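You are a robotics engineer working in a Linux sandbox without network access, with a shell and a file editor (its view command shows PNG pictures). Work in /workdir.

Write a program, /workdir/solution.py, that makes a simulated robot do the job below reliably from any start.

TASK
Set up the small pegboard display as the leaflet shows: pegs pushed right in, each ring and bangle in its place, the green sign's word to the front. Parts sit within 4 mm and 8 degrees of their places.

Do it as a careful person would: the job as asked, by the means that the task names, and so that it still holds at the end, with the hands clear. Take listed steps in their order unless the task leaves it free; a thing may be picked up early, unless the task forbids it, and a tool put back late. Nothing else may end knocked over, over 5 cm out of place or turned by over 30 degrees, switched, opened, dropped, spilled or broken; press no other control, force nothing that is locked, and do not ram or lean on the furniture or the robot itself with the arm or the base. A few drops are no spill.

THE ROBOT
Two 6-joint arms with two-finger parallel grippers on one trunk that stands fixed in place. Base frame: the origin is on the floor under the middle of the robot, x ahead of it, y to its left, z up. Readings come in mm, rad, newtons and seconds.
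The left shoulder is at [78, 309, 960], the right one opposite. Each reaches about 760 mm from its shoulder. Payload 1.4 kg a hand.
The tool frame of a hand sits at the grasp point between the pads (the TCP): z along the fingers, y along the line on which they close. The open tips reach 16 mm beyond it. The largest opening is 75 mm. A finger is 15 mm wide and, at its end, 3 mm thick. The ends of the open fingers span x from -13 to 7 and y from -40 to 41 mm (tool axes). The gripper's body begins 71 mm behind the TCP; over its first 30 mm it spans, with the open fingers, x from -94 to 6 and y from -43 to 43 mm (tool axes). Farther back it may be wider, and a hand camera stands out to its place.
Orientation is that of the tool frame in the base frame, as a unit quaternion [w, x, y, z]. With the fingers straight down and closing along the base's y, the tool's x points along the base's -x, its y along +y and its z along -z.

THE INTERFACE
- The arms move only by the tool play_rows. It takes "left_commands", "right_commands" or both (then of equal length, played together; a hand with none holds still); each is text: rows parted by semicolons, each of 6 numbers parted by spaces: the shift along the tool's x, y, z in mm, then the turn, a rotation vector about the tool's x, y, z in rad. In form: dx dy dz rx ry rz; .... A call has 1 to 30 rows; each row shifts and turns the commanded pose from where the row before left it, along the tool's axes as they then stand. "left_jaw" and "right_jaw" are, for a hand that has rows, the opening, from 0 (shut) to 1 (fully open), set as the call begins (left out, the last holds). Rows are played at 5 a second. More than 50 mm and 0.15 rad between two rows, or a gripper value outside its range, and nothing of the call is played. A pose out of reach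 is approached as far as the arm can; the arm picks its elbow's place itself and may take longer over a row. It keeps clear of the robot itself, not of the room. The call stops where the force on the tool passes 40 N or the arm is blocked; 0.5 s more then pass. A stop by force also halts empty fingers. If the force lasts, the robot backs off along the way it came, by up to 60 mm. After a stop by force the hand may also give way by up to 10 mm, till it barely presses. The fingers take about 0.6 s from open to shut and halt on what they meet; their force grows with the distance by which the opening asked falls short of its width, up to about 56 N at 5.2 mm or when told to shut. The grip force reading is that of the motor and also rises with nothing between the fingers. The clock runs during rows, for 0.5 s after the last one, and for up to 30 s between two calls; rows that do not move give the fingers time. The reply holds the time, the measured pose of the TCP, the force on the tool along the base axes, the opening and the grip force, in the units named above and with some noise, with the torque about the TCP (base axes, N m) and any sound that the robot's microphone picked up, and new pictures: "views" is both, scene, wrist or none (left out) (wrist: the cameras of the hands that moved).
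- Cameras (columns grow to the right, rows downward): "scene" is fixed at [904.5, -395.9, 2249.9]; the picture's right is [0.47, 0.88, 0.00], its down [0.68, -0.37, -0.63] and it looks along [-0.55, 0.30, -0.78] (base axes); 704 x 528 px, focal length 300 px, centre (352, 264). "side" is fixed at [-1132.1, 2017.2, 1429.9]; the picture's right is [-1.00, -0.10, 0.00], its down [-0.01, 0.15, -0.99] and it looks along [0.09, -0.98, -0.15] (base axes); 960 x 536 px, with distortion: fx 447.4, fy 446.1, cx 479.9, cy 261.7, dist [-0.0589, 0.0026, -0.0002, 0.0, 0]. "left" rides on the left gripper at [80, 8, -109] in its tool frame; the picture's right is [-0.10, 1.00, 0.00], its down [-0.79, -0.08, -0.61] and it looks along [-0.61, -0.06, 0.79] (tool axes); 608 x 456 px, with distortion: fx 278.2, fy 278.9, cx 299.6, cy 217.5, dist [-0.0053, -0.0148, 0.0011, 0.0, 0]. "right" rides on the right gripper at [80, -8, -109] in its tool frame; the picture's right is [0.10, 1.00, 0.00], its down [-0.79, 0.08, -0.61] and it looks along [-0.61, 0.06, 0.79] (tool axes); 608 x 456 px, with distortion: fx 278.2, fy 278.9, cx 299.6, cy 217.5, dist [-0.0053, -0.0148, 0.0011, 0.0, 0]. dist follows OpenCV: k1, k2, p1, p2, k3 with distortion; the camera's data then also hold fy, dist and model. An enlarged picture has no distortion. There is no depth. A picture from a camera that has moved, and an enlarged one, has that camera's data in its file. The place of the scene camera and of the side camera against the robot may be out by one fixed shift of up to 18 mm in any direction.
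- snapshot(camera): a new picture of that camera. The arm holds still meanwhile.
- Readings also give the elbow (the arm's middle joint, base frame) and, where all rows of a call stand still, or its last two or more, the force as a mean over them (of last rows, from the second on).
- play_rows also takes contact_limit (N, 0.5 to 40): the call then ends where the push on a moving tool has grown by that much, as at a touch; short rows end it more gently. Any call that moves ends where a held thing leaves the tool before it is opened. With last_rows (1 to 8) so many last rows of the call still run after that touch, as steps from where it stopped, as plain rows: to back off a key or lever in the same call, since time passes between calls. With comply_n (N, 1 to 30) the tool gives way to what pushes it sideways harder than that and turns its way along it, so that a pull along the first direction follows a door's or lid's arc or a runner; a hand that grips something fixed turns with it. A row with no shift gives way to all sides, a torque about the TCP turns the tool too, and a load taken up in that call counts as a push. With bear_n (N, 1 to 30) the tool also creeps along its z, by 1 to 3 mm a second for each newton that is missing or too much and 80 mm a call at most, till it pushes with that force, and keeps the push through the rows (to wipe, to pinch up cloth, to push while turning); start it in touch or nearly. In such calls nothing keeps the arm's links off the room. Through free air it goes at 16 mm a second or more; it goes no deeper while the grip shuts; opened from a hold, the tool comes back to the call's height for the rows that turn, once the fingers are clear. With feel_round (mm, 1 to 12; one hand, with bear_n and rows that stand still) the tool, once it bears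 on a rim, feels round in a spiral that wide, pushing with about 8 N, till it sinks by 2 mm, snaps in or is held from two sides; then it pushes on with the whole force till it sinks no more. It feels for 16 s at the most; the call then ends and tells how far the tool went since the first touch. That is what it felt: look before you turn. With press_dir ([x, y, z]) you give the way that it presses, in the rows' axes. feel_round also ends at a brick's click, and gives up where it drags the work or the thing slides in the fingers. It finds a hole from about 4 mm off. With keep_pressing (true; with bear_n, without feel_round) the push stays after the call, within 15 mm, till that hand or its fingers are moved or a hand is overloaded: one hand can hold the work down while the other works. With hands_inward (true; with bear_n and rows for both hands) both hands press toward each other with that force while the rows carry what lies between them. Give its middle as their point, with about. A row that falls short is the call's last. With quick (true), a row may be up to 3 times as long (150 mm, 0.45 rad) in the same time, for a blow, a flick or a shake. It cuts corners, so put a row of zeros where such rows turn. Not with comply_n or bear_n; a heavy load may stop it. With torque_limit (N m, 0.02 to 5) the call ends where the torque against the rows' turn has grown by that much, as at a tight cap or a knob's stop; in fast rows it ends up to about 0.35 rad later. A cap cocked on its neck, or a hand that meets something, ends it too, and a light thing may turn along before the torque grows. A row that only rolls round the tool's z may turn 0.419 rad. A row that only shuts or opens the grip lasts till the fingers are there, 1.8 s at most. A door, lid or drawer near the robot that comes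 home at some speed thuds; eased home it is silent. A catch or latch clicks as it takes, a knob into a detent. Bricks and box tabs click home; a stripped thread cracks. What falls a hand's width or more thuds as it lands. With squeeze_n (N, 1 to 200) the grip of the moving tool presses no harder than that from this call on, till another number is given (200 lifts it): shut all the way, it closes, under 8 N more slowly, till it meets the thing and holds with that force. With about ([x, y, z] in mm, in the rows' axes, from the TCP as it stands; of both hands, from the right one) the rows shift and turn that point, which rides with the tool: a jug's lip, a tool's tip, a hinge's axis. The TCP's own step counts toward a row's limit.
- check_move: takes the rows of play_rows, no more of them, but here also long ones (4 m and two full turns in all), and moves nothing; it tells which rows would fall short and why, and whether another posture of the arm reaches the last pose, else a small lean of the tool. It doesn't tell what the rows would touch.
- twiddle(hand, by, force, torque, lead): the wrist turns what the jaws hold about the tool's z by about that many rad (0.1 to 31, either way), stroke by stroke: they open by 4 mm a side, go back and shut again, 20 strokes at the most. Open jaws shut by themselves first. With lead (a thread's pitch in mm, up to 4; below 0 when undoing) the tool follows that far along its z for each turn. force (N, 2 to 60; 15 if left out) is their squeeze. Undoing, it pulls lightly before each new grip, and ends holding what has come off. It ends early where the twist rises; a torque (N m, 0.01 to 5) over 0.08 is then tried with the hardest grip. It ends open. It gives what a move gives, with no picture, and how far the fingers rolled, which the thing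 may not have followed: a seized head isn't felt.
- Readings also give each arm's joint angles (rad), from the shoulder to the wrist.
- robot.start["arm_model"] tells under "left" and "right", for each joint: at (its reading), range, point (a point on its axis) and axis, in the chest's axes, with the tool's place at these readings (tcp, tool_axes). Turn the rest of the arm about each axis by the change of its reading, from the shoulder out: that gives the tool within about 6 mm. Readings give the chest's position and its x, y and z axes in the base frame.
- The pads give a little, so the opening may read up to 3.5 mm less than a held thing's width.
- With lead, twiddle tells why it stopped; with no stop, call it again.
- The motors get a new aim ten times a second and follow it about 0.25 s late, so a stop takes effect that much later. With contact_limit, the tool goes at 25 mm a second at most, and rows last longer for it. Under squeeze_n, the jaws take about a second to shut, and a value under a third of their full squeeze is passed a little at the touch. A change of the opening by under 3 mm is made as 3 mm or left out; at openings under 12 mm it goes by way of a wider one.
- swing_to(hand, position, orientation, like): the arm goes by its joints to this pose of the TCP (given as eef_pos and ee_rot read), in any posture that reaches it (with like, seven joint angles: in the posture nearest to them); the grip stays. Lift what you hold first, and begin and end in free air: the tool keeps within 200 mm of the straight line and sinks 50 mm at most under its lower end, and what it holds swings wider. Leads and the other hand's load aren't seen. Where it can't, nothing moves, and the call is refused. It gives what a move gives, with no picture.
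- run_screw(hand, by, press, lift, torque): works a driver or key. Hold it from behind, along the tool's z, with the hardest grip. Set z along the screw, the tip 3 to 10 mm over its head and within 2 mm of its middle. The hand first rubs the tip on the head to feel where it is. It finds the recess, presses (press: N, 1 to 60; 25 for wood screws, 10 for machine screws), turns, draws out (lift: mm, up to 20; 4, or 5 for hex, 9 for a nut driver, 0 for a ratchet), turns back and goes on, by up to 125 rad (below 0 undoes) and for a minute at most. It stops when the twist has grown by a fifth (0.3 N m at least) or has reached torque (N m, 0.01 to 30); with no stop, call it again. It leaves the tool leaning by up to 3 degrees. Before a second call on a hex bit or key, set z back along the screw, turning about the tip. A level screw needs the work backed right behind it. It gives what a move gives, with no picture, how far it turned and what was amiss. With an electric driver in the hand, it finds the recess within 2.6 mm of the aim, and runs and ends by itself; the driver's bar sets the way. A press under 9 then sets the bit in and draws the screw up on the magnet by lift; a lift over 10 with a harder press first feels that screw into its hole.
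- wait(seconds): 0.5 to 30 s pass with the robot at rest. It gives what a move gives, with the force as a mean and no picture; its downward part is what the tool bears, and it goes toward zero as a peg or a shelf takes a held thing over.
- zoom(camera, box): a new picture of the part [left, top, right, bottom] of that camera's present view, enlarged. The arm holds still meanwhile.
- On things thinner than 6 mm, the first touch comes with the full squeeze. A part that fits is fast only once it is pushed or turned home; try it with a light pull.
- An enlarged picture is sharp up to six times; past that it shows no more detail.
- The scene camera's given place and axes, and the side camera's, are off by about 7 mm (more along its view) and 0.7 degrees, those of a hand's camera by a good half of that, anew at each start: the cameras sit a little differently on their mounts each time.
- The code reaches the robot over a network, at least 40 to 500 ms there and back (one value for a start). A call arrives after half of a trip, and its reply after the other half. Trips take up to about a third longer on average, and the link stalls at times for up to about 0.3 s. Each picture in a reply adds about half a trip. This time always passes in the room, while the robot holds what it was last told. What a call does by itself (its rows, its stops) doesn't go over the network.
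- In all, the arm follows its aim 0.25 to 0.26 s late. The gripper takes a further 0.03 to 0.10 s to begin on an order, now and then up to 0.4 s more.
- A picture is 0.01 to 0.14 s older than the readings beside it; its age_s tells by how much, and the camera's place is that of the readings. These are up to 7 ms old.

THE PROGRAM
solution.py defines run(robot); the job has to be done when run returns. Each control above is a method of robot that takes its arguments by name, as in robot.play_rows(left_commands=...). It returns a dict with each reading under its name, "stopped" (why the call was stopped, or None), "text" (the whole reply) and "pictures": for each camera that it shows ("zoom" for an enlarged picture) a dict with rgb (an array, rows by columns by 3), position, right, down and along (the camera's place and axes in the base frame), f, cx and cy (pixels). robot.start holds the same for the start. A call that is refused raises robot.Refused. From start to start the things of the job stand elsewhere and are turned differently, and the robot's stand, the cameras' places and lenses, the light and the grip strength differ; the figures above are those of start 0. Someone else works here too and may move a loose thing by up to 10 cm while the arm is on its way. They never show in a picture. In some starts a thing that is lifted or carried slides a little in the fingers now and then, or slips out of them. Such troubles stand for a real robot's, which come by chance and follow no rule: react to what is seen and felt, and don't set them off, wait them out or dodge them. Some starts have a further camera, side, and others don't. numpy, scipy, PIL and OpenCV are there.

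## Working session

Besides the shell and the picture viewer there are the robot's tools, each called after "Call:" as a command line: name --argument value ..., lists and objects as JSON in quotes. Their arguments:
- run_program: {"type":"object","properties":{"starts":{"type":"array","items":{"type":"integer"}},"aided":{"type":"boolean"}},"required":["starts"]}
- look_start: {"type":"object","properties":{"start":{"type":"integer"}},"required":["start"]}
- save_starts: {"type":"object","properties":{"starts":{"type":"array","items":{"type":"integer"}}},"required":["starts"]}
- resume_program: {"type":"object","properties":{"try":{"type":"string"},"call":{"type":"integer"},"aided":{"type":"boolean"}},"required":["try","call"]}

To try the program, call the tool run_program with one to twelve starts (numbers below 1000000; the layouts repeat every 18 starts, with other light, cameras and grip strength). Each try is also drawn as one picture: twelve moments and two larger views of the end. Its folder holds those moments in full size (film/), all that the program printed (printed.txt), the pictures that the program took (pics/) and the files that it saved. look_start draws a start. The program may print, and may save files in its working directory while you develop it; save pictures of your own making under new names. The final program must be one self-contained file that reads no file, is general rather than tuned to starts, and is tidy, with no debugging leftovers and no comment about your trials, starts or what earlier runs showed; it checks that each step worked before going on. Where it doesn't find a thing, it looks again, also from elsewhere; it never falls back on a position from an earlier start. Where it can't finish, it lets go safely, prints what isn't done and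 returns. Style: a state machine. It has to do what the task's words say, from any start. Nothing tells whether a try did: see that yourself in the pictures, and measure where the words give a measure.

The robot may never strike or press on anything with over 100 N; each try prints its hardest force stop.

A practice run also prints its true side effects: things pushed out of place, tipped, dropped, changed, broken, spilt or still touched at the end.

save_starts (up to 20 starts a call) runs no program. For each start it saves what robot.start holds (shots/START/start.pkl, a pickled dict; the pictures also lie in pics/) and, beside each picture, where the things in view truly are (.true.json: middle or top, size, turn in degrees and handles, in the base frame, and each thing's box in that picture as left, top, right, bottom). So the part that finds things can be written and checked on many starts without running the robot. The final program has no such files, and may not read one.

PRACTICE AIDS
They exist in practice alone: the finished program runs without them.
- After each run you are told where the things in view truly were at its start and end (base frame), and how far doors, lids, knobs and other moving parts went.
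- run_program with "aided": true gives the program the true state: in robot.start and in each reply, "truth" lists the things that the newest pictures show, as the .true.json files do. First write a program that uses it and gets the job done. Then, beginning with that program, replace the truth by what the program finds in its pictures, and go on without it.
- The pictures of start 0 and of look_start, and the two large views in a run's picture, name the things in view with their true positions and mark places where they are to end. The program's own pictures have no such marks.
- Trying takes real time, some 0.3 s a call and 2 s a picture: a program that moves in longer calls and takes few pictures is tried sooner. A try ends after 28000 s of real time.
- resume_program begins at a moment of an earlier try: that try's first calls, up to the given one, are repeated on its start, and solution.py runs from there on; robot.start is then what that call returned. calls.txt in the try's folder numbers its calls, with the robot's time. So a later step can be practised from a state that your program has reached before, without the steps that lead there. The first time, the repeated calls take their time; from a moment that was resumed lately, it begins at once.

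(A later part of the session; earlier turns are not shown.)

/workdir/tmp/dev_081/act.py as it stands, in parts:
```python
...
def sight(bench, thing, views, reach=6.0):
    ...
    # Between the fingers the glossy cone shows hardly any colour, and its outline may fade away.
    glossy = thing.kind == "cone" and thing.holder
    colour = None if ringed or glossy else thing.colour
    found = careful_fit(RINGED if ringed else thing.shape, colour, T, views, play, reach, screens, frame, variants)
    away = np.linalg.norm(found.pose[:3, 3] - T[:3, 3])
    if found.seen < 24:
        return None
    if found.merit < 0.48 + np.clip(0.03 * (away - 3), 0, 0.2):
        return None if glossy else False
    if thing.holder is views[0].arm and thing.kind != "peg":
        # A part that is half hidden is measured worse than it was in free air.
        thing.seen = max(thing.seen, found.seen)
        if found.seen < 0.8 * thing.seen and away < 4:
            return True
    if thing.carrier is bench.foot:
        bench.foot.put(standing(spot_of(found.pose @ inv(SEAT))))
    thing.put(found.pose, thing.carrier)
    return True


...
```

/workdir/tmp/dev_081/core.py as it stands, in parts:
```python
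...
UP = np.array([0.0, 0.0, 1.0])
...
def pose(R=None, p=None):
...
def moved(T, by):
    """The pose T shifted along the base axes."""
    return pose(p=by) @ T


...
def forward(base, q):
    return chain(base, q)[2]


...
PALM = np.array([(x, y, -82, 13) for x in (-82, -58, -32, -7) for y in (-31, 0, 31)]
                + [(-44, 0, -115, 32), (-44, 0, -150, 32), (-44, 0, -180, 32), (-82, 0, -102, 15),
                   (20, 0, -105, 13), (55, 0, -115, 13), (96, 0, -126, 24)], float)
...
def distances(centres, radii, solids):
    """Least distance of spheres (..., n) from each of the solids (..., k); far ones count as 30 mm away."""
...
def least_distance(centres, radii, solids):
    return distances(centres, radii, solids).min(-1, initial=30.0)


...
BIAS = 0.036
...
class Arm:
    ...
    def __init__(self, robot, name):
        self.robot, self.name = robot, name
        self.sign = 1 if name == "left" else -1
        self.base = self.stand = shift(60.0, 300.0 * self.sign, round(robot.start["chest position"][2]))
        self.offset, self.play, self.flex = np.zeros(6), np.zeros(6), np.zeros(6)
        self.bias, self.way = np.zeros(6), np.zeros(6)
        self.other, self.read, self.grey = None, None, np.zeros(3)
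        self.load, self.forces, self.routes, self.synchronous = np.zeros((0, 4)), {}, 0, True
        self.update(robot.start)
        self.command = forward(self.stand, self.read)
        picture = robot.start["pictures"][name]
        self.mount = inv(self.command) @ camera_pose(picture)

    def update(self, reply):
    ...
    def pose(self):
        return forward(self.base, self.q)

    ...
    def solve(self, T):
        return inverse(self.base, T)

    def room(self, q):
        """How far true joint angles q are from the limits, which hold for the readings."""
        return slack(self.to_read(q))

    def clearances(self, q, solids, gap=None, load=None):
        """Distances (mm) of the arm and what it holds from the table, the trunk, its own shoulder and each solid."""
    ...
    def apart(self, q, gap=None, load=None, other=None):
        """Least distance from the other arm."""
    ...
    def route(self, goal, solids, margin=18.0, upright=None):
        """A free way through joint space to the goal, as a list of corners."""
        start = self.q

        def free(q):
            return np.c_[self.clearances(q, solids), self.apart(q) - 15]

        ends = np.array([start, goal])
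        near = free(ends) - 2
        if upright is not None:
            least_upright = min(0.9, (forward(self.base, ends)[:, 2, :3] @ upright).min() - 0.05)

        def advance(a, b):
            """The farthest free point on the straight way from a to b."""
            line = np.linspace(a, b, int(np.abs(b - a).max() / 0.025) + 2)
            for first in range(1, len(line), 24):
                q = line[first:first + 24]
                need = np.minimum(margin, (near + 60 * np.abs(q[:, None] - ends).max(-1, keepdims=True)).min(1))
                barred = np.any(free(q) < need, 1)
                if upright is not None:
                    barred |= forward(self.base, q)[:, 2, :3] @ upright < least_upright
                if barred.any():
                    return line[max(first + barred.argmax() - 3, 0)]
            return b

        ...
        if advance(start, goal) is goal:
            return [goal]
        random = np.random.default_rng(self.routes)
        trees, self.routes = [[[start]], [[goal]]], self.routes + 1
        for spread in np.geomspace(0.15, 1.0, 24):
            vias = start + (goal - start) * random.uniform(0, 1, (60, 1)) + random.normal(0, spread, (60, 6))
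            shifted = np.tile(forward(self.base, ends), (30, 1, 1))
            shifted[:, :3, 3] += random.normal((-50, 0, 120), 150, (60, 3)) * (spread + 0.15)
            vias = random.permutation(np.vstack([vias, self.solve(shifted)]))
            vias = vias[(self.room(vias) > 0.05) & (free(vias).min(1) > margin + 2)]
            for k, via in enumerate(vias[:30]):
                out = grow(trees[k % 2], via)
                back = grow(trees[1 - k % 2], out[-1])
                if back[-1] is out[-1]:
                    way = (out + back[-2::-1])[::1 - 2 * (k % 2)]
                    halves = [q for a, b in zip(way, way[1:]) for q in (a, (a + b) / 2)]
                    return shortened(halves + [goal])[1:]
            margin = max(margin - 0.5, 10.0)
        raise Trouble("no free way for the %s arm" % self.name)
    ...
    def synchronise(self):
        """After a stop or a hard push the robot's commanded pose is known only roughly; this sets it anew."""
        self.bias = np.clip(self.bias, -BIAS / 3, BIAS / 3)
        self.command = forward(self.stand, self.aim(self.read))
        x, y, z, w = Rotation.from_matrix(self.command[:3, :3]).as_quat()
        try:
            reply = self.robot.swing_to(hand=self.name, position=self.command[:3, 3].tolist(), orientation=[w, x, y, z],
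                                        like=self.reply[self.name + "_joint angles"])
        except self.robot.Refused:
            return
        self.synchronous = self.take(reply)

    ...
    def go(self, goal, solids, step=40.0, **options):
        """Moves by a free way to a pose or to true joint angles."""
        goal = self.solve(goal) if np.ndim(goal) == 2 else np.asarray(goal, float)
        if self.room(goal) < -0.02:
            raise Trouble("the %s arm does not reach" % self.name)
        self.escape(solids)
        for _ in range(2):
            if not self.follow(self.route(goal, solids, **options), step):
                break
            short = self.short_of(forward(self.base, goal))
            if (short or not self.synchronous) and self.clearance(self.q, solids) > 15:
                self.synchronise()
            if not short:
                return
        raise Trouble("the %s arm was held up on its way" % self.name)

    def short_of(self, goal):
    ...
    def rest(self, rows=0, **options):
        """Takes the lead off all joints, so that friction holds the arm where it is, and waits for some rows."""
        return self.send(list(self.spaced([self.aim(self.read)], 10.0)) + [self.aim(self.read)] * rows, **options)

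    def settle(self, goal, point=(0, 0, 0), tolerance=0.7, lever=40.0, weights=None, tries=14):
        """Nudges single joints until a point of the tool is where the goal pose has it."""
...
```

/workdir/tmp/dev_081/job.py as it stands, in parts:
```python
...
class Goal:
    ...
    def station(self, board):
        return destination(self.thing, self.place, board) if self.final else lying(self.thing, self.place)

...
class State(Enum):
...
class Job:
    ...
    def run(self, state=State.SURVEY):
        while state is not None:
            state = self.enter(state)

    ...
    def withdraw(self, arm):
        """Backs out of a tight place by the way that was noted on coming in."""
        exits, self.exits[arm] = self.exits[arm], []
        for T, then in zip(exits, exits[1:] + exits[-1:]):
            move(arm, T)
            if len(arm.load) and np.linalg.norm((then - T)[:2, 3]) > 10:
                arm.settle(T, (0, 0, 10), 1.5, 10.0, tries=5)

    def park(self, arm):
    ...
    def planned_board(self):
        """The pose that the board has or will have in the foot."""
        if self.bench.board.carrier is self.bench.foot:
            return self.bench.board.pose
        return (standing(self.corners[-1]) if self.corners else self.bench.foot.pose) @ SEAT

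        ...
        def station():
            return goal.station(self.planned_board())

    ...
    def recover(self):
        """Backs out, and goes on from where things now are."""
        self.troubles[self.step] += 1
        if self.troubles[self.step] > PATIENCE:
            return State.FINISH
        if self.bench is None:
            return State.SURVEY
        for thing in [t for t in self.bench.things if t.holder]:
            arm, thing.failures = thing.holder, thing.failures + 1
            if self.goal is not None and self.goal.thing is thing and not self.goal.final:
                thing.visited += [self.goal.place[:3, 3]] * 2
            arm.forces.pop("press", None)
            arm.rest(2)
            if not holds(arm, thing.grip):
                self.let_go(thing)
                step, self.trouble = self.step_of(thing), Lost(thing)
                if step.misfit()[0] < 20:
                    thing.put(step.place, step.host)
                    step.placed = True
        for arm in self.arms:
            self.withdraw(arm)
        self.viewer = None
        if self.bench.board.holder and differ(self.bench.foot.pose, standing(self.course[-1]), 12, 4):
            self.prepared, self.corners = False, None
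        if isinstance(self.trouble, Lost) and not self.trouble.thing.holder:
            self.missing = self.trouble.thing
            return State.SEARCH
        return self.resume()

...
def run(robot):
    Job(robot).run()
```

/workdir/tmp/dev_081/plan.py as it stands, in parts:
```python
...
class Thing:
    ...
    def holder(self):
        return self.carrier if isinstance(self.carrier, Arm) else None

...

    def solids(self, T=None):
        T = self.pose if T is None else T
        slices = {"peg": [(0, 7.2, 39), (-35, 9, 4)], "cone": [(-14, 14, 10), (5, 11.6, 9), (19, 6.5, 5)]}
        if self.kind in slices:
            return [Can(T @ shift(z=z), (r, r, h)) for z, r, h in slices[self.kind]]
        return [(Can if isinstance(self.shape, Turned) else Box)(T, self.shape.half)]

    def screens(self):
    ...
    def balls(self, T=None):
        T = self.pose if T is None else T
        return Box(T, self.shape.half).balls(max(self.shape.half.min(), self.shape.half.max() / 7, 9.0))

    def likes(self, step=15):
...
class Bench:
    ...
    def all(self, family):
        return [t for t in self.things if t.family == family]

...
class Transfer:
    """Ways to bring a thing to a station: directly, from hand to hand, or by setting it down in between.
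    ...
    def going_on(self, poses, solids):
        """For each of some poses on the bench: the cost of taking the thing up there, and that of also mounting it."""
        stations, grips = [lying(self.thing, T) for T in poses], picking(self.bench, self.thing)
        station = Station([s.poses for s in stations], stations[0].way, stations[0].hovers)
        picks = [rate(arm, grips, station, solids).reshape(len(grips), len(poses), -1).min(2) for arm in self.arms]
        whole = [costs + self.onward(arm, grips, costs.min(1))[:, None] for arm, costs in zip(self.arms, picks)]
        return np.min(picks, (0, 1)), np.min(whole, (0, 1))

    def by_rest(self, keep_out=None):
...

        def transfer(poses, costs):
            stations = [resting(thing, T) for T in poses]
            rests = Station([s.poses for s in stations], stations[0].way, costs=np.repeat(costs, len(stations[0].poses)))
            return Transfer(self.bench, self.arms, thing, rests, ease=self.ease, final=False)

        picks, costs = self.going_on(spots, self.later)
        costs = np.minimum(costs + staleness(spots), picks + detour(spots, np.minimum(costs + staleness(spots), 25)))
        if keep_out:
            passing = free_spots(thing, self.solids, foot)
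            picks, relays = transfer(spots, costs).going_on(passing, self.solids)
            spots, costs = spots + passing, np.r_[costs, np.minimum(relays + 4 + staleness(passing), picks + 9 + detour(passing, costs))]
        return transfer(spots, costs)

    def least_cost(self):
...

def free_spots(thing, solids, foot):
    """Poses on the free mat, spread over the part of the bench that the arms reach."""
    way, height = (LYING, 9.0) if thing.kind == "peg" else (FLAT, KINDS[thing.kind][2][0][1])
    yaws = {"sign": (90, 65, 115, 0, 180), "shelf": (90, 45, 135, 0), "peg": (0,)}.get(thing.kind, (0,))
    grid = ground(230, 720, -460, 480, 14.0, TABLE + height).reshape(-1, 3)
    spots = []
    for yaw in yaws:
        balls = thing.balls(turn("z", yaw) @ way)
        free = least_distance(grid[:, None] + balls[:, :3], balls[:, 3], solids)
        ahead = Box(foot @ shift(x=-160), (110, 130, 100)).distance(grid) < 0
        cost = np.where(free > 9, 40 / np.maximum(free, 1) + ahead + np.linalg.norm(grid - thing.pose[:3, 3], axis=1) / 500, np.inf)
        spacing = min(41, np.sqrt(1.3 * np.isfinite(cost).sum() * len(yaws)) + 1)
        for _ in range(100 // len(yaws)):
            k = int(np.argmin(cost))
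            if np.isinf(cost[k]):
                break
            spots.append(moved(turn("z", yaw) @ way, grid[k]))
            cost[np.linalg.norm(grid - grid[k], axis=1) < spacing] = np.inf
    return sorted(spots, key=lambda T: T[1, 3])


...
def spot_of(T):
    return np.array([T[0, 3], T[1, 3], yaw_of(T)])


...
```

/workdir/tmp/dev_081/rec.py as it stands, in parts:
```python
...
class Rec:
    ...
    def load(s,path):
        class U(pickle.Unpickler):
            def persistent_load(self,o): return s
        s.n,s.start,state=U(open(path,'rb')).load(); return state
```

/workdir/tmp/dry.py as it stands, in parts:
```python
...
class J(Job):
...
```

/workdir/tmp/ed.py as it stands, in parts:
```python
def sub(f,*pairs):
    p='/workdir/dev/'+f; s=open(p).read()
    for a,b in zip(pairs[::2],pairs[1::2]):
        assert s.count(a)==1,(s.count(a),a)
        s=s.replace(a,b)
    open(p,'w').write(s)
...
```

```bash
cd /workdir/tmp; cat > e1.py <<'EOF'
from ed import *
sub('core.py',
'''                + [(-44, 0, -115, 32), (-44, 0, -150, 32)''',
'''                + [(2, y, -75, 5) for y in np.linspace(-37, 37, 9)]
                + [(-44, 0, -115, 32), (-44, 0, -150, 32)''',
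'''        self.bias, self.way = np.zeros(6), np.zeros(6)
''',
'''        self.bias, self.free_bias, self.way = np.zeros(6), np.zeros(6), np.zeros(6)
''',
'''            if not short:
                return
''',
'''            if not short:
                self.free_bias = self.bias
                return
''',
'''        self.bias = np.clip(self.bias, -BIAS / 3, BIAS / 3)
''',
'''        self.bias = self.free_bias = np.clip(self.bias, -BIAS / 3, BIAS / 3)
''')
sub('job.py',
'''            if len(arm.load) and np.linalg.norm((then - T)[:2, 3]) > 10:
                arm.settle(T, (0, 0, 10), 1.5, 10.0, tries=5)
''',
'''            for _ in range(3 * (len(arm.load) > 0 and np.linalg.norm((then - T)[:2, 3]) > 10)):
                if arm.settle(T, (0, 0, 10), 1.5, 10.0, tries=5) < 3 or arm.pose[2, 3] > T[2, 3]:
                    break
''',
'''            arm.forces.pop("press", None)
            arm.rest(2)
''',
'''            # What an arm has learnt of its joints while it was held up does not hold in free air.
            arm.bias = arm.free_bias
            arm.forces.pop("press", None)
            arm.rest(2)
''')
sub('act.py',
'''        return None if glossy else False
''',
'''        return None if glossy else False
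    if thing.kind == "cone" and thing.carrier is bench.shelf and not ringed and found.support < 0.15:
        return False
''')
sub('plan.py',
'''        if keep_out:
            passing''',
'''        if keep_out:
            # Others of its family that have to go aside as well need room beside it.
            waiting = [t for t in self.bench.all(thing.family) if t is not thing and inside(t, keep_out)]
            others = np.array(spots)[np.isfinite(picks), :3, 3]
            costs += 9.0 * (np.sum(distances(spots, others) > 2 * thing.shape.half.max() + 10, 1) < len(waiting))
            passing''',
'''def free_spots(thing, solids, foot):''',
'''def inside(thing, solids):
    balls = thing.balls()
    return least_distance(balls[:, :3], balls[:, 3], solids) < 0


def free_spots(thing, solids, foot):''')
EOF
python e1.py; cd ..; cat tmp/dry.py | head -120; cat dev/see.py | sed -n 1,260p | grep -n "support\|merit"
```

```text
"dry run: ideal fake robot, perfect perception"
from ow import *
import job,act,core,traceback
from job import *
def send(s,commands,**o):
    COUNT[0]+=1
    commands=np.clip(commands,LOW+.004,HIGH-.004)
    s.rows(commands); q=commands[-1]; before=s.read
    r=q-s.bias-s.effort(q)/STIFFNESS; d=r-s.read; s.read=s.read+np.sign(d)*np.maximum(np.abs(d)-BAND,0)
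    s.way=np.clip(s.way+(s.read-before)/.003,-1,1)
    if 'jaw' in o: s.gap=o['jaw']
    return True
COUNT=[0,0]
Arm.send=send
def sync(s): s.bias*=0; s.synchronous=True; s.command=forward(s.stand,s.aim(s.read))
Arm.synchronise=sync
class Pic:
    def corrected(s,by): return s
def pic(arm,points=None): COUNT[1]+=1; return Pic()
for m in(job,act): m.picture=pic; m.sight=m.track=lambda *a,**k:True
def holds(arm,grip): arm.gap=grip.width; return True
job.holds=act.holds=holds
job.seat_peg=lambda bench,arm,peg,place: move(arm,place()@shift(z=-3)@inv(peg.local))
_un=job.unload
def unl(a): J.last=a.q[2]; _un(a)
job.unload=unl
_lc=Transfer.least_cost
def lc(s):
    c=_lc(s); J.me.log.append('{%.1f}'%c); return c
Transfer.least_cost=lc
class J(Job):
    def sink_board(s,*a): pass
    def search(s): return s.resume()
    def __init__(s,L):
        b,A,_=world(L%18); arms=iter(A); job.Arm=lambda r,n:next(arms); Job.__init__(s,None); job.Arm=Arm
        J.me=s; s.L=L; s.bench=b; s.steps=leaflet(b); s.log=[]; s.rnd=np.random.default_rng(L)
        for a in A: a.base=shift(*s.rnd.normal(0,4,3)*(L>17))@a.base
        for a in s.arms: a.read=a.to_read(parked(a)); a.command=forward(a.stand,a.read)
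    def enter(s,state):
        t=time.time()
        try: n=getattr(s,state.name.lower())()
        except Trouble as e:
            s.log.append('TROUBLE %s %s: %s @%s'%(state.name,s.step and s.step.thing.kind,e,[f.name for f in traceback.extract_tb(e.__traceback__)][1:])); pickle.dump((s.__dict__,state),open('dry%d.pkl'%s.L,'wb'))
            if s.step is None: return None
            th=s.step.thing
            s.trouble=e
            if s.troubles[s.step]<(8 if s.aside is not None else 3): return State.RECOVER
            if s.aside is not None or state in(State.PREPARE,State.SLIDE): return None
            for a in s.arms: unload(a); s.exits[a]=[]; a.read=a.to_read(parked(a)); a.command=forward(a.stand,a.read)
            th.put(s.step.place,s.step.host); s.step.done=True; return State.CHOOSE
        th=s.step.thing if s.step else None; r=s.rnd.uniform(-1,1,6)
        if state in(State.PICK,State.HAND_OVER) and th.holder:
            k={'bangle':(2,.6,2,2.5,2.5,1),'peg':(1,.3,1,2,4,0)}.get(th.family,(1.5,.3,1.5,1,2,1))*r
            th.local=pose(rot(np.radians(k[3:])),k[:3])@th.local
        if state is State.PLACE and th.kind=='board' and s.goal.final: s.bench.foot.put(s.bench.foot.pose@shift(-8+5*r[0],(6+5*r[1])*side_of(s.bench.foot.pose))@turn("z",(1.2+1.5*r[2])*side_of(s.bench.foot.pose)))
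        if state is State.SLIDE: s.bench.foot.put(s.bench.foot.pose@shift(3*r[0],3*r[1])@turn('z',r[2]))
        if state is State.PLACE and s.goal.final and th.kind in('ring','cone','sign','board'): s.log.append('q%.1f'%s.last)
        if state is State.PICK and th.holder: s.log.append('| %s%s:%s%d'%('~' if s.aside is not None else '',th.kind,th.holder.name[0],(GRIPS[th.family]+RIGHTING.get(th.family,[])).index(th.grip)))
        if state is State.HAND_OVER: s.log.append('>')
        if state is State.SLIDE: s.log.append('slide%s'%spot_of(s.bench.foot.pose).round().tolist())
        if state is State.PLACE and not s.goal.final: s.log.append('rest%s'%th.pose[:2,3].round().astype(int).tolist())
        if time.time()-t>15: s.log.append('(%s %.0fs)'%(state.name,time.time()-t))
        if len(s.log)>150: return None
        return n
for L in map(int,sys.argv[1:]):
    t0=time.time(); COUNT[:]=0,0; j=J(L)
    try: j.run(State.PREPARE)
    except Exception: traceback.print_exc()
    import re
    print('L%d'%L,re.sub(r'\| peg:\w+ > ','',' '.join(j.log)).replace('TROUBLE','\n   TROUBLE').replace(', ',',').replace('.0','').replace('| ','').replace(' rest',''),COUNT,'%.0fs %dMB'%(time.time()-t0,__import__('resource').getrusage(0).ru_maxrss/1000),flush=True)
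190:    by an edge of the thing's colour (support), and by any edge at all."""
192:    def __init__(self, T, seen, support, edges):
193:        self.pose, self.seen, self.support, self.edges = T, seen, support, edges
194:        self.merit = max(0.4 * support + 0.6 * edges, 0.75 * support)
248:        return f.merit + 0.03 * (f is first) - 0.03 * min(moves / reach, 2) - (f.seen < 0.6 * first.seen)
251:    if first.merit > 0.93 or not first.seen:
255:    if best.merit < 0.93:
256:        rivals += [fitted(T, 4.0, first.support < 0.6) for T in variants(best)]
```

```bash
cd /workdir/tmp; export OMP_NUM_THREADS=1 OPENBLAS_NUM_THREADS=1; (timeout 560 python dry.py 64 28 > d1.txt 2>&1 &) ; timeout 560 python dry.py 10 46 > d2.txt 2>&1; sleep 5; cat d1.txt d2.txt
```

```text
L64 ~orange:r2[397,-150] ~teal:r2[382,87] ~pink:r8[539,-70] ~pink:l10[606,376] 
   TROUBLE PICK purple: no hand can take the purple @['pick'] 
   TROUBLE PICK purple: no hand can take the purple @['pick'] 
   TROUBLE PICK purple: no hand can take the purple @['pick'] 
   TROUBLE PICK purple: no hand can take the purple @['pick'] ~cone:r15[370,-13] ~ring:r7[510,-68] ~ring:r10[538,-26] slide[664,-89,-174] ~ring:r8[454,-110] ~ring:r8[440,100] slide[665,-89,-147] slide[662,-88,-74] slide[660,-90,-23] 
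   TROUBLE PICK purple: no hand can take the purple @['pick'] 
   TROUBLE PICK purple: no hand can take the purple @['pick'] 
   TROUBLE PICK purple: no hand can take the purple @['pick'] 
   TROUBLE PICK purple: no hand can take the purple @['pick'] 
   TROUBLE PICK purple: no hand can take the purple @['pick'] [209, 66] 140s 250MB
L28 ~teal:r2[383,74] ~pink:r3[535,-53] ~pink:l3[592,397] ~purple:r9[537,-71] ~purple:l9[535,-70] ~purple:l9[662,307] ~cone:r15[426,-152] ~ring:r7[384,-124] ~ring:r10[440,114] slide[662,-90,-150] slide[661,-89,-131] slide[665,-90,-71] slide[545,-225,-31] board:l6 > q1.5 shelf:l6 > cone:r6 {4.4}[370,-12] cone:l6[370,-12] ring:l7 q1.7 cone:r2 q1.3 {inf} ring:r8 q2.1 cone:r3 q1.5 orange:r9 teal:l2 pink:l3 purple:l4 sign:l3[552,156] sign:l2[412,114] sign:r8 q1.1 [779, 312] 179s 260MB
L10 ~orange:r8[398,-154] ~teal:r2[383,73] ~pink:r9[537,-71] ~pink:l10[606,376] 
   TROUBLE PICK purple: no hand can take the purple @['pick'] 
   TROUBLE PICK purple: no hand can take the purple @['pick'] 
   TROUBLE PICK purple: no hand can take the purple @['pick'] 
   TROUBLE PICK purple: no hand can take the purple @['pick'] ~cone:r15[496,-54] ~ring:r7[370,2] ~ring:r10[594,-348] slide[663,-86,-173] ~cone:l6[538,170] slide[663,-89,-150] slide[664,-90,-78] slide[663,-91,-24] 
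   TROUBLE PICK purple: no hand can take the purple @['pick'] 
   TROUBLE PICK purple: no hand can take the purple @['pick'] 
   TROUBLE PICK purple: no hand can take the purple @['pick'] 
   TROUBLE PICK purple: no hand can take the purple @['pick'] 
   TROUBLE PICK purple: no hand can take the purple @['pick'] [195, 60] 132s 246MB
L46 ~orange:r2[397,-150] ~teal:r2[383,73] ~pink:r9[537,-71] ~pink:l10[534,-68] ~pink:l3[592,396] ~purple:r9[537,-71] ~purple:l9[662,321] ~cone:r15[593,-348] ~ring:r7[370,2] ~ring:r10[636,-348] slide[664,-91,-156] slide[665,-88,-75] slide[514,-223,-44] board:l7 > q1.8 shelf:l6 > cone:l7 {6.1}[566,44] cone:l6[510,170] cone:l5[468,156] cone:r7[454,114] ring:l7 q1.8 cone:r2 q1.3 cone:r6 {inf}[468,-96] ring:r8 q1.7 cone:r2 q1.4 orange:r9 teal:l2 pink:l3 purple:l3[411,117] purple:r10 sign:l3[552,156] sign:l2[412,114] sign:r7 q1.3 [856, 339] 214s 246MB
```

```bash
cd /workdir/tmp; export OMP_NUM_THREADS=1 OPENBLAS_NUM_THREADS=1; cat > d10.py <<'EOF'
import sys
L=int(sys.argv[1]); sys.argv=sys.argv[:1]
exec(open('dry.py').read())
import plan
src=open('/workdir/dev/plan.py').read()
_br=Transfer.by_rest
def br(s,keep_out=None):
    th=s.thing
    if th.kind in('pink','purple') and keep_out:
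        spots=free_spots(th,s.solids+s.later+keep_out,s.bench.foot.pose)
        picks,costs=s.going_on(spots,s.later)
        waiting=[t.kind for t in s.bench.all(th.family) if t is not th and inside(t,keep_out)]
        print(th.kind,th.holder and th.holder.name,th.pose[:2,3].round(),waiting,th.shape.half)
        print(' '.join('%d,%d:%.1f/%.1f'%(*T[:2,3],p,c) for T,p,c in zip(spots,picks,costs)))
        if th.kind=='purple': sys.exit()
    return _br(s,keep_out)
Transfer.by_rest=br
j=J(L); j.run(State.PREPARE)
EOF
timeout 500 python d10.py 10
```

```text
pink None [ 527. -226.] ['purple'] [37.25 37.25  8.  ]
664,-334:inf/inf 678,-334:inf/inf 706,310:inf/inf 692,310:inf/inf 678,310:inf/inf 664,310:2.9/5.0 706,324:inf/inf 692,324:inf/inf 678,324:inf/inf 664,324:2.9/5.0 678,338:inf/inf 692,338:inf/inf 706,338:inf/inf 664,338:2.9/5.0 678,352:inf/inf 692,352:inf/inf 706,352:inf/inf 664,352:3.0/5.1 650,352:1.8/4.0 636,352:1.2/3.5 664,366:3.2/5.3 678,366:inf/inf 692,366:inf/inf 706,366:inf/inf 650,366:1.9/4.0 636,366:1.2/3.4 622,366:1.0/3.3 608,366:0.9/3.2 594,366:0.8/3.2 622,380:1.1/3.2 636,380:1.2/3.4 650,380:2.0/4.1 664,380:3.4/5.5 678,380:inf/inf 692,380:inf/inf 706,380:inf/inf 608,380:0.9/3.1 594,380:0.8/3.0 706,394:inf/inf 692,394:inf/inf 608,394:0.9/3.0 622,394:1.1/3.2 636,394:1.3/3.4 650,394:2.2/4.3 664,394:3.7/5.8 678,394:inf/inf 594,394:0.8/2.9 706,408:inf/inf 692,408:inf/inf
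pink right [ 526. -228.] ['purple'] [37.25 37.25  8.  ]
664,-334:inf/inf 678,-334:inf/inf 706,310:inf/inf 692,310:inf/inf 678,310:inf/inf 664,310:2.9/4.6 706,324:inf/inf 692,324:inf/inf 678,324:inf/inf 664,324:2.9/4.7 678,338:inf/inf 692,338:inf/inf 706,338:inf/inf 664,338:2.9/4.7 678,352:inf/inf 692,352:inf/inf 706,352:inf/inf 664,352:3.0/4.8 650,352:1.8/3.7 636,352:1.2/3.2 664,366:3.2/5.0 678,366:inf/inf 692,366:inf/inf 706,366:inf/inf 650,366:1.9/3.7 636,366:1.2/3.1 622,366:1.0/3.0 608,366:0.9/2.9 594,366:0.8/2.8 622,380:1.1/2.9 636,380:1.2/3.0 650,380:2.0/3.8 664,380:3.4/5.2 678,380:inf/inf 692,380:inf/inf 706,380:inf/inf 608,380:0.9/2.7 594,380:0.8/2.7 706,394:inf/inf 692,394:inf/inf 608,394:0.9/2.7 622,394:1.1/2.9 636,394:1.3/3.1 650,394:2.2/4.0 664,394:3.7/5.5 678,394:inf/inf 594,394:0.8/2.6 706,408:inf/inf 692,408:inf/inf
pink None [537. -71.] ['purple'] [37.25 37.25  8.  ]
664,-334:inf/inf 678,-334:inf/inf 706,310:inf/inf 692,310:inf/inf 678,310:inf/inf 664,310:2.9/4.8 706,324:inf/inf 692,324:inf/inf 678,324:inf/inf 664,324:2.9/4.8 678,338:inf/inf 692,338:inf/inf 706,338:inf/inf 664,338:2.9/4.9 678,352:inf/inf 692,352:inf/inf 706,352:inf/inf 664,352:3.0/5.0 650,352:1.8/3.8 636,352:1.2/3.3 664,366:3.2/5.1 678,366:inf/inf 692,366:inf/inf 706,366:inf/inf 650,366:1.9/3.9 636,366:1.2/3.2 622,366:1.0/3.1 608,366:0.9/3.1 594,366:0.8/3.0 622,380:1.1/3.0 636,380:1.2/3.2 650,380:2.0/4.0 664,380:3.4/5.3 678,380:inf/inf 692,380:inf/inf 706,380:inf/inf 608,380:0.9/2.9 594,380:0.8/2.8 706,394:inf/inf 692,394:inf/inf 608,394:0.9/2.9 622,394:1.1/3.0 636,394:1.3/3.2 650,394:2.2/4.1 664,394:3.7/5.6 678,394:inf/inf 594,394:0.8/2.8 706,408:inf/inf 692,408:inf/inf
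pink left [532. -71.] ['purple'] [37.25 37.25  8.  ]
664,-334:inf/inf 678,-334:inf/inf 706,310:inf/inf 692,310:inf/inf 678,310:inf/inf 664,310:2.9/4.6 706,324:inf/inf 692,324:inf/inf 678,324:inf/inf 664,324:2.9/4.7 678,338:inf/inf 692,338:inf/inf 706,338:inf/inf 664,338:2.9/4.7 678,352:inf/inf 692,352:inf/inf 706,352:inf/inf 664,352:3.0/4.8 650,352:1.8/3.7 636,352:1.2/3.2 664,366:3.2/5.0 678,366:inf/inf 692,366:inf/inf 706,366:inf/inf 650,366:1.9/3.7 636,366:1.2/3.1 622,366:1.0/3.0 608,366:0.9/2.9 594,366:0.8/2.8 622,380:1.1/2.9 636,380:1.2/3.0 650,380:2.0/3.8 664,380:3.4/5.2 678,380:inf/inf 692,380:inf/inf 706,380:inf/inf 608,380:0.9/2.7 594,380:0.8/2.7 706,394:inf/inf 692,394:inf/inf 608,394:0.9/2.7 622,394:1.1/2.9 636,394:1.3/3.1 650,394:2.2/4.0 664,394:3.7/5.5 678,394:inf/inf 594,394:0.8/2.6 706,408:inf/inf 692,408:inf/inf
purple None [ 531. -325.] [] [37.25 37.25  8.  ]
664,-334:inf/inf 678,-334:inf/inf 706,310:inf/inf 692,310:inf/inf 678,310:inf/inf 706,324:inf/inf 692,324:inf/inf 706,338:inf/inf 692,338:inf/inf 706,352:inf/inf 692,352:inf/inf 706,366:inf/inf 692,366:inf/inf 706,380:inf/inf 692,380:inf/inf 706,394:inf/inf 692,394:inf/inf 706,408:inf/inf 692,408:inf/inf
```

```bash
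cd /workdir/tmp; cat > e1.py <<'EOF'
from ed import *
sub('plan.py',
'''        if keep_out:
            # Others of its family that have to go aside as well need room beside it.
            waiting = [t for t in self.bench.all(thing.family) if t is not thing and inside(t, keep_out)]
            others = np.array(spots)[np.isfinite(picks), :3, 3]
            costs += 9.0 * (np.sum(distances(spots, others) > 2 * thing.shape.half.max() + 10, 1) < len(waiting))
            passing''',
'''        if keep_out and any(t is not thing and inside(t, keep_out) for t in self.bench.all(thing.family)):
            # Another of its family has to go aside as well and needs room beside it.
            farthest = distances(spots, np.array(spots)[np.isfinite(picks), :3, 3]).max(1, initial=0)
            costs += np.clip(2 * thing.shape.half.max() + 40 - farthest, 0, 30) / 3
        if keep_out:
            passing''',
'''        return Box(T, self.shape.half).balls(max(self.shape.half.min(), self.shape.half.max() / 7, 9.0))
''',
'''        return self.hull(T).balls(max(self.shape.half.min(), self.shape.half.max() / 7, 9.0))
''',
'''        return [(Can if isinstance(self.shape, Turned) else Box)(T, self.shape.half)]
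''',
'''        return [self.hull(T)]
''',
'''    def solids(self, T=None):
        T = self.pose if T is None else T
        slices''',
'''    def hull(self, T):
        return (Can if isinstance(self.shape, Turned) else Box)(T, self.shape.half)

    def solids(self, T=None):
        T = self.pose if T is None else T
        slices''')
EOF
python e1.py; export OMP_NUM_THREADS=1 OPENBLAS_NUM_THREADS=1; (timeout 570 python dry.py 64 28 > d1.txt 2>&1 &) ; timeout 570 python dry.py 10 46 > d2.txt 2>&1; sleep 5; cat d1.txt d2.txt
```

```text
L64 ~orange:r2[397,-150] ~teal:r8[399,85] ~pink:r3[535,-38] ~pink:l3[592,410] ~purple:r8[525,-84] ~purple:l9[648,335] ~cone:r15[370,-13] ~ring:r7[370,30] ~ring:r10[594,-334] slide[664,-93,-157] slide[661,-93,-73] slide[524,-227,-44] board:l10 > q1.8 shelf:l6 > cone:l7 {5.8}[510,-12] ring:r8 q1.3 cone:r2[468,142] cone:r2 
   TROUBLE PLACE cone: no free way for the right arm @['place','travel','go','route'] 
   TROUBLE PLACE cone: no free way for the right arm @['place','travel','go','route'][468,142] cone:r2 
   TROUBLE PLACE cone: no free way for the right arm @['place','travel','go','route'] 
   TROUBLE PLACE cone: no free way for the right arm @['place','travel','go','route'] {inf} ring:r7 q1.8 cone:r3 q1.3 orange:r8 teal:l2 pink:l3 purple:l3[411,117] purple:r10 sign:l3[552,156] sign:l2[412,114] sign:r7 q1.3 [791, 321] 201s 250MB
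L10 ~orange:r8[398,-154] ~teal:r2[383,73] ~pink:r3[535,-38] ~pink:l3[592,410] ~purple:r8[525,-84] ~purple:l9[648,335] ~cone:r15[593,-348] ~ring:r7[370,2] ~ring:r10[370,-96] slide[663,-90,-156] slide[664,-90,-74] slide[526,-226,-44] board:l7 > q1.6 shelf:l6 > cone:l7 {5.5}[482,-54] ring:r8 q1.7 cone:r2 q1.3 cone:r6 {inf}[482,-68] ring:r7 q1.5 cone:r2 q1.5 orange:r9 teal:l2 pink:l3 purple:l3[411,117] purple:r10 sign:l3[552,156] sign:l2[412,114] sign:r7 q1.2 [786, 315] 188s 248MB
L46 ~orange:r2[397,-150] ~teal:r2[383,73] ~pink:r3[535,-38] ~pink:l3[592,410] ~purple:r8[526,-83] ~purple:l9[648,335] ~cone:r15[593,-348] ~ring:r7[370,2] ~ring:r10[636,-348] slide[665,-89,-157] slide[662,-91,-75] slide[519,-224,-44] board:l7 > q1.7 shelf:l6 > cone:l7 {5.2}[510,-12] ring:r8 q1.4 cone:r2 q1.3 cone:r6 {inf}[468,-110] ring:r8 q1.7 cone:r2 q1.4 orange:r8 teal:l2 pink:l3 purple:l3[411,117] purple:r10 sign:l3[552,156] sign:l2[412,114] sign:r7 q1.2 [784, 315] 188s 248MB
```

```bash
cd /workdir/tmp; cat d1.txt | tail -1 | cut -c1-700; export OMP_NUM_THREADS=1 OPENBLAS_NUM_THREADS=1; cat > d11.py <<'EOF'
import sys
sys.argv=sys.argv[:1]
exec(open('dry.py').read())
d,state=pickle.load(open('dry64.pkl','rb'))
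j=J.__new__(J); j.__dict__.update(d); J.me=j
goal=j.goal; th=goal.thing; arm=th.holder
st=goal.station(j.planned_board())
T=moved(st.poses[j.like]@inv(th.local),st.way[1])
q=arm.solve(T); np.set_printoptions(precision=2,suppress=True,linewidth=200)
print(arm.q,q,arm.room(q),T[:3,3],arm.pose[:3,3])
sol=j.bench.solids()
c=arm.clearances(np.array([arm.q,q]),sol)
for r in c:
    print([(int(k),round(float(r[k]),1)) for k in np.argsort(r)[:6]])
print([ (k+3,type(s).__name__, getattr(s,'half',None)) for k,s in enumerate(sol) if c[1,k+3]<12])
print('foot',spot_of(j.bench.foot.pose),'other',arm.other.q, arm.apart(q))
for t in np.linspace(0,1,11):
    qq=arm.q+(q-arm.q)*t; cc=arm.clearances(qq,sol); print(round(t,1),cc.argmin(),cc.min().round(1),forward(arm.base,qq)[:3,3].round(),(forward(arm.base,qq)[2,:3]@th.local[:3,2]).round(2))
import time
for k in range(6):
    t=time.time()
    try: w=arm.route(q,sol,upright=th.local[:3,2]); print('ok',len(w),time.time()-t)
    except Trouble as e: print('no',time.time()-t)
EOF
timeout 500 python d11.py
```

```text
L28 ~teal:r2[383,60] ~pink:r2[523,-66] ~pink:l3[592,411] ~purple:r3[535,-39] ~purple:l9[649,335] ~cone:r15[369,-12] ~ring:r7[412,-138] ~ring:r10[370,-110] slide[663,-86,-151] slide[661,-87,-74] slide[545,-226,-31] board:l10 > q1.5 shelf:l6 > cone:r6 {4.5}[524,2] cone:l7[566,30] cone:r7[510,-40] ring:r8 q1.4 cone:r2 q1.3 {inf} ring:r7 q1.8 cone:r2 q1.4 orange:r9 teal:l2 pink:l3 purple:l3[592,396] purple:l4 sign:l3[552,156] sign:l2[412,114] sign:r8 q1.2 [784, 315] 187s 272MB
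[0.6  1.3  0.68 0.94 0.97 1.99] [ 0.63  0.89  1.34  0.81  2.2  -1.75] 0.2597247353161052 [ 528.34 -118.58  857.86] [469.04 139.59 822.76]
[(1, 30.0), (7, 30.0), (9, 30.0), (8, 30.0), (15, 30.0), (10, 30.0)]
[(17, 8.1), (6, 16.1), (5, 17.9), (12, 27.4), (11, 28.8), (8, 30.0)]
[(17, 'Box', array([25. , 70. ,  8.5]))]
foot [ 513.81 -220.47  -46.04] other [ 0.6  -0.6   1.9   1.2   1.57  0.  ] 398.8606224228442
0.0 1 30.0 [469. 140. 823.] 1.0
0.1 1 30.0 [459. 120. 810.] 0.96
0.2 23 21.4 [452.  94. 796.] 0.87
0.3 28 11.3 [450.  63. 785.] 0.77
0.4 28 -0.9 [454.  28. 778.] 0.7
0.5 28 -1.2 [462.  -8. 778.] 0.67
0.6 28 12.1 [475. -42. 785.] 0.7
0.7 1 30.0 [490. -72. 798.] 0.78
0.8 14 -4.0 [505. -94. 817.] 0.88
0.9 6 2.5 [ 518. -110.  838.] 0.96
1.0 17 8.1 [ 528. -119.  858.] 1.0
ok 3 2.4196081161499023
no 4.752915382385254
no 4.575033664703369
ok 4 2.2701058387756348
ok 4 3.224447727203369
ok 3 3.6674394607543945
```

```bash
cd /workdir/tmp; cat > e1.py <<'EOF'
from ed import *
sub('core.py',
'''            vias = random.permutation(np.vstack([vias, self.solve(shifted)]))
            vias = vias[(self.room(vias) > 0.05) & (free(vias).min(1) > margin + 2)]
''',
'''            if upright is not None:
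                turns = Rotation.from_rotvec(random.normal(0, 0.5 + spread, (60, 1)) * UP)
                shifted[:, :3, :3] = turns.as_matrix() @ shifted[:, :3, :3]
            vias = random.permutation(np.vstack([vias, self.solve(shifted)]))
            vias = vias[(self.room(vias) > 0.05) & (free(vias).min(1) > margin + 2) & ~tipped(vias)]
''',
'''        if upright is not None:
            least_upright = min(0.9, (forward(self.base, ends)[:, 2, :3] @ upright).min() - 0.05)

''',
'''
        def tipped(q):
            """Whether an axis of the tool that is to stay upright leans much, and more than at the ends."""
            if upright is None:
                return np.zeros(len(q), bool)
            rises = forward(self.base, np.vstack([ends, q]))[:, 2, :3] @ upright
            return rises[2:] < min(0.9, rises[:2].min() - 0.05)

''',
'''                barred = np.any(free(q) < need, 1)
                if upright is not None:
                    barred |= forward(self.base, q)[:, 2, :3] @ upright < least_upright
''',
'''                barred = np.any(free(q) < need, 1) | tipped(q)
''')
EOF
python e1.py; export OMP_NUM_THREADS=1 OPENBLAS_NUM_THREADS=1; sed -i 's/range(6):/range(20):/' d11.py; timeout 500 python d11.py | tail -20
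```

```text
ok 4 0.8200316429138184
ok 4 0.8249959945678711
ok 3 1.4998860359191895
ok 4 1.1586942672729492
ok 4 0.6961913108825684
ok 3 0.4492807388305664
ok 4 0.8141539096832275
no 1.3028967380523682
ok 3 1.3092756271362305
no 1.4377923011779785
ok 3 0.9699623584747314
ok 4 0.7410182952880859
ok 4 1.159163236618042
ok 4 0.5372390747070312
ok 3 0.5514447689056396
ok 3 0.876617431640625
ok 4 0.9376847743988037
ok 3 1.0368165969848633
ok 3 0.6940402984619141
ok 4 0.7708206176757812
```

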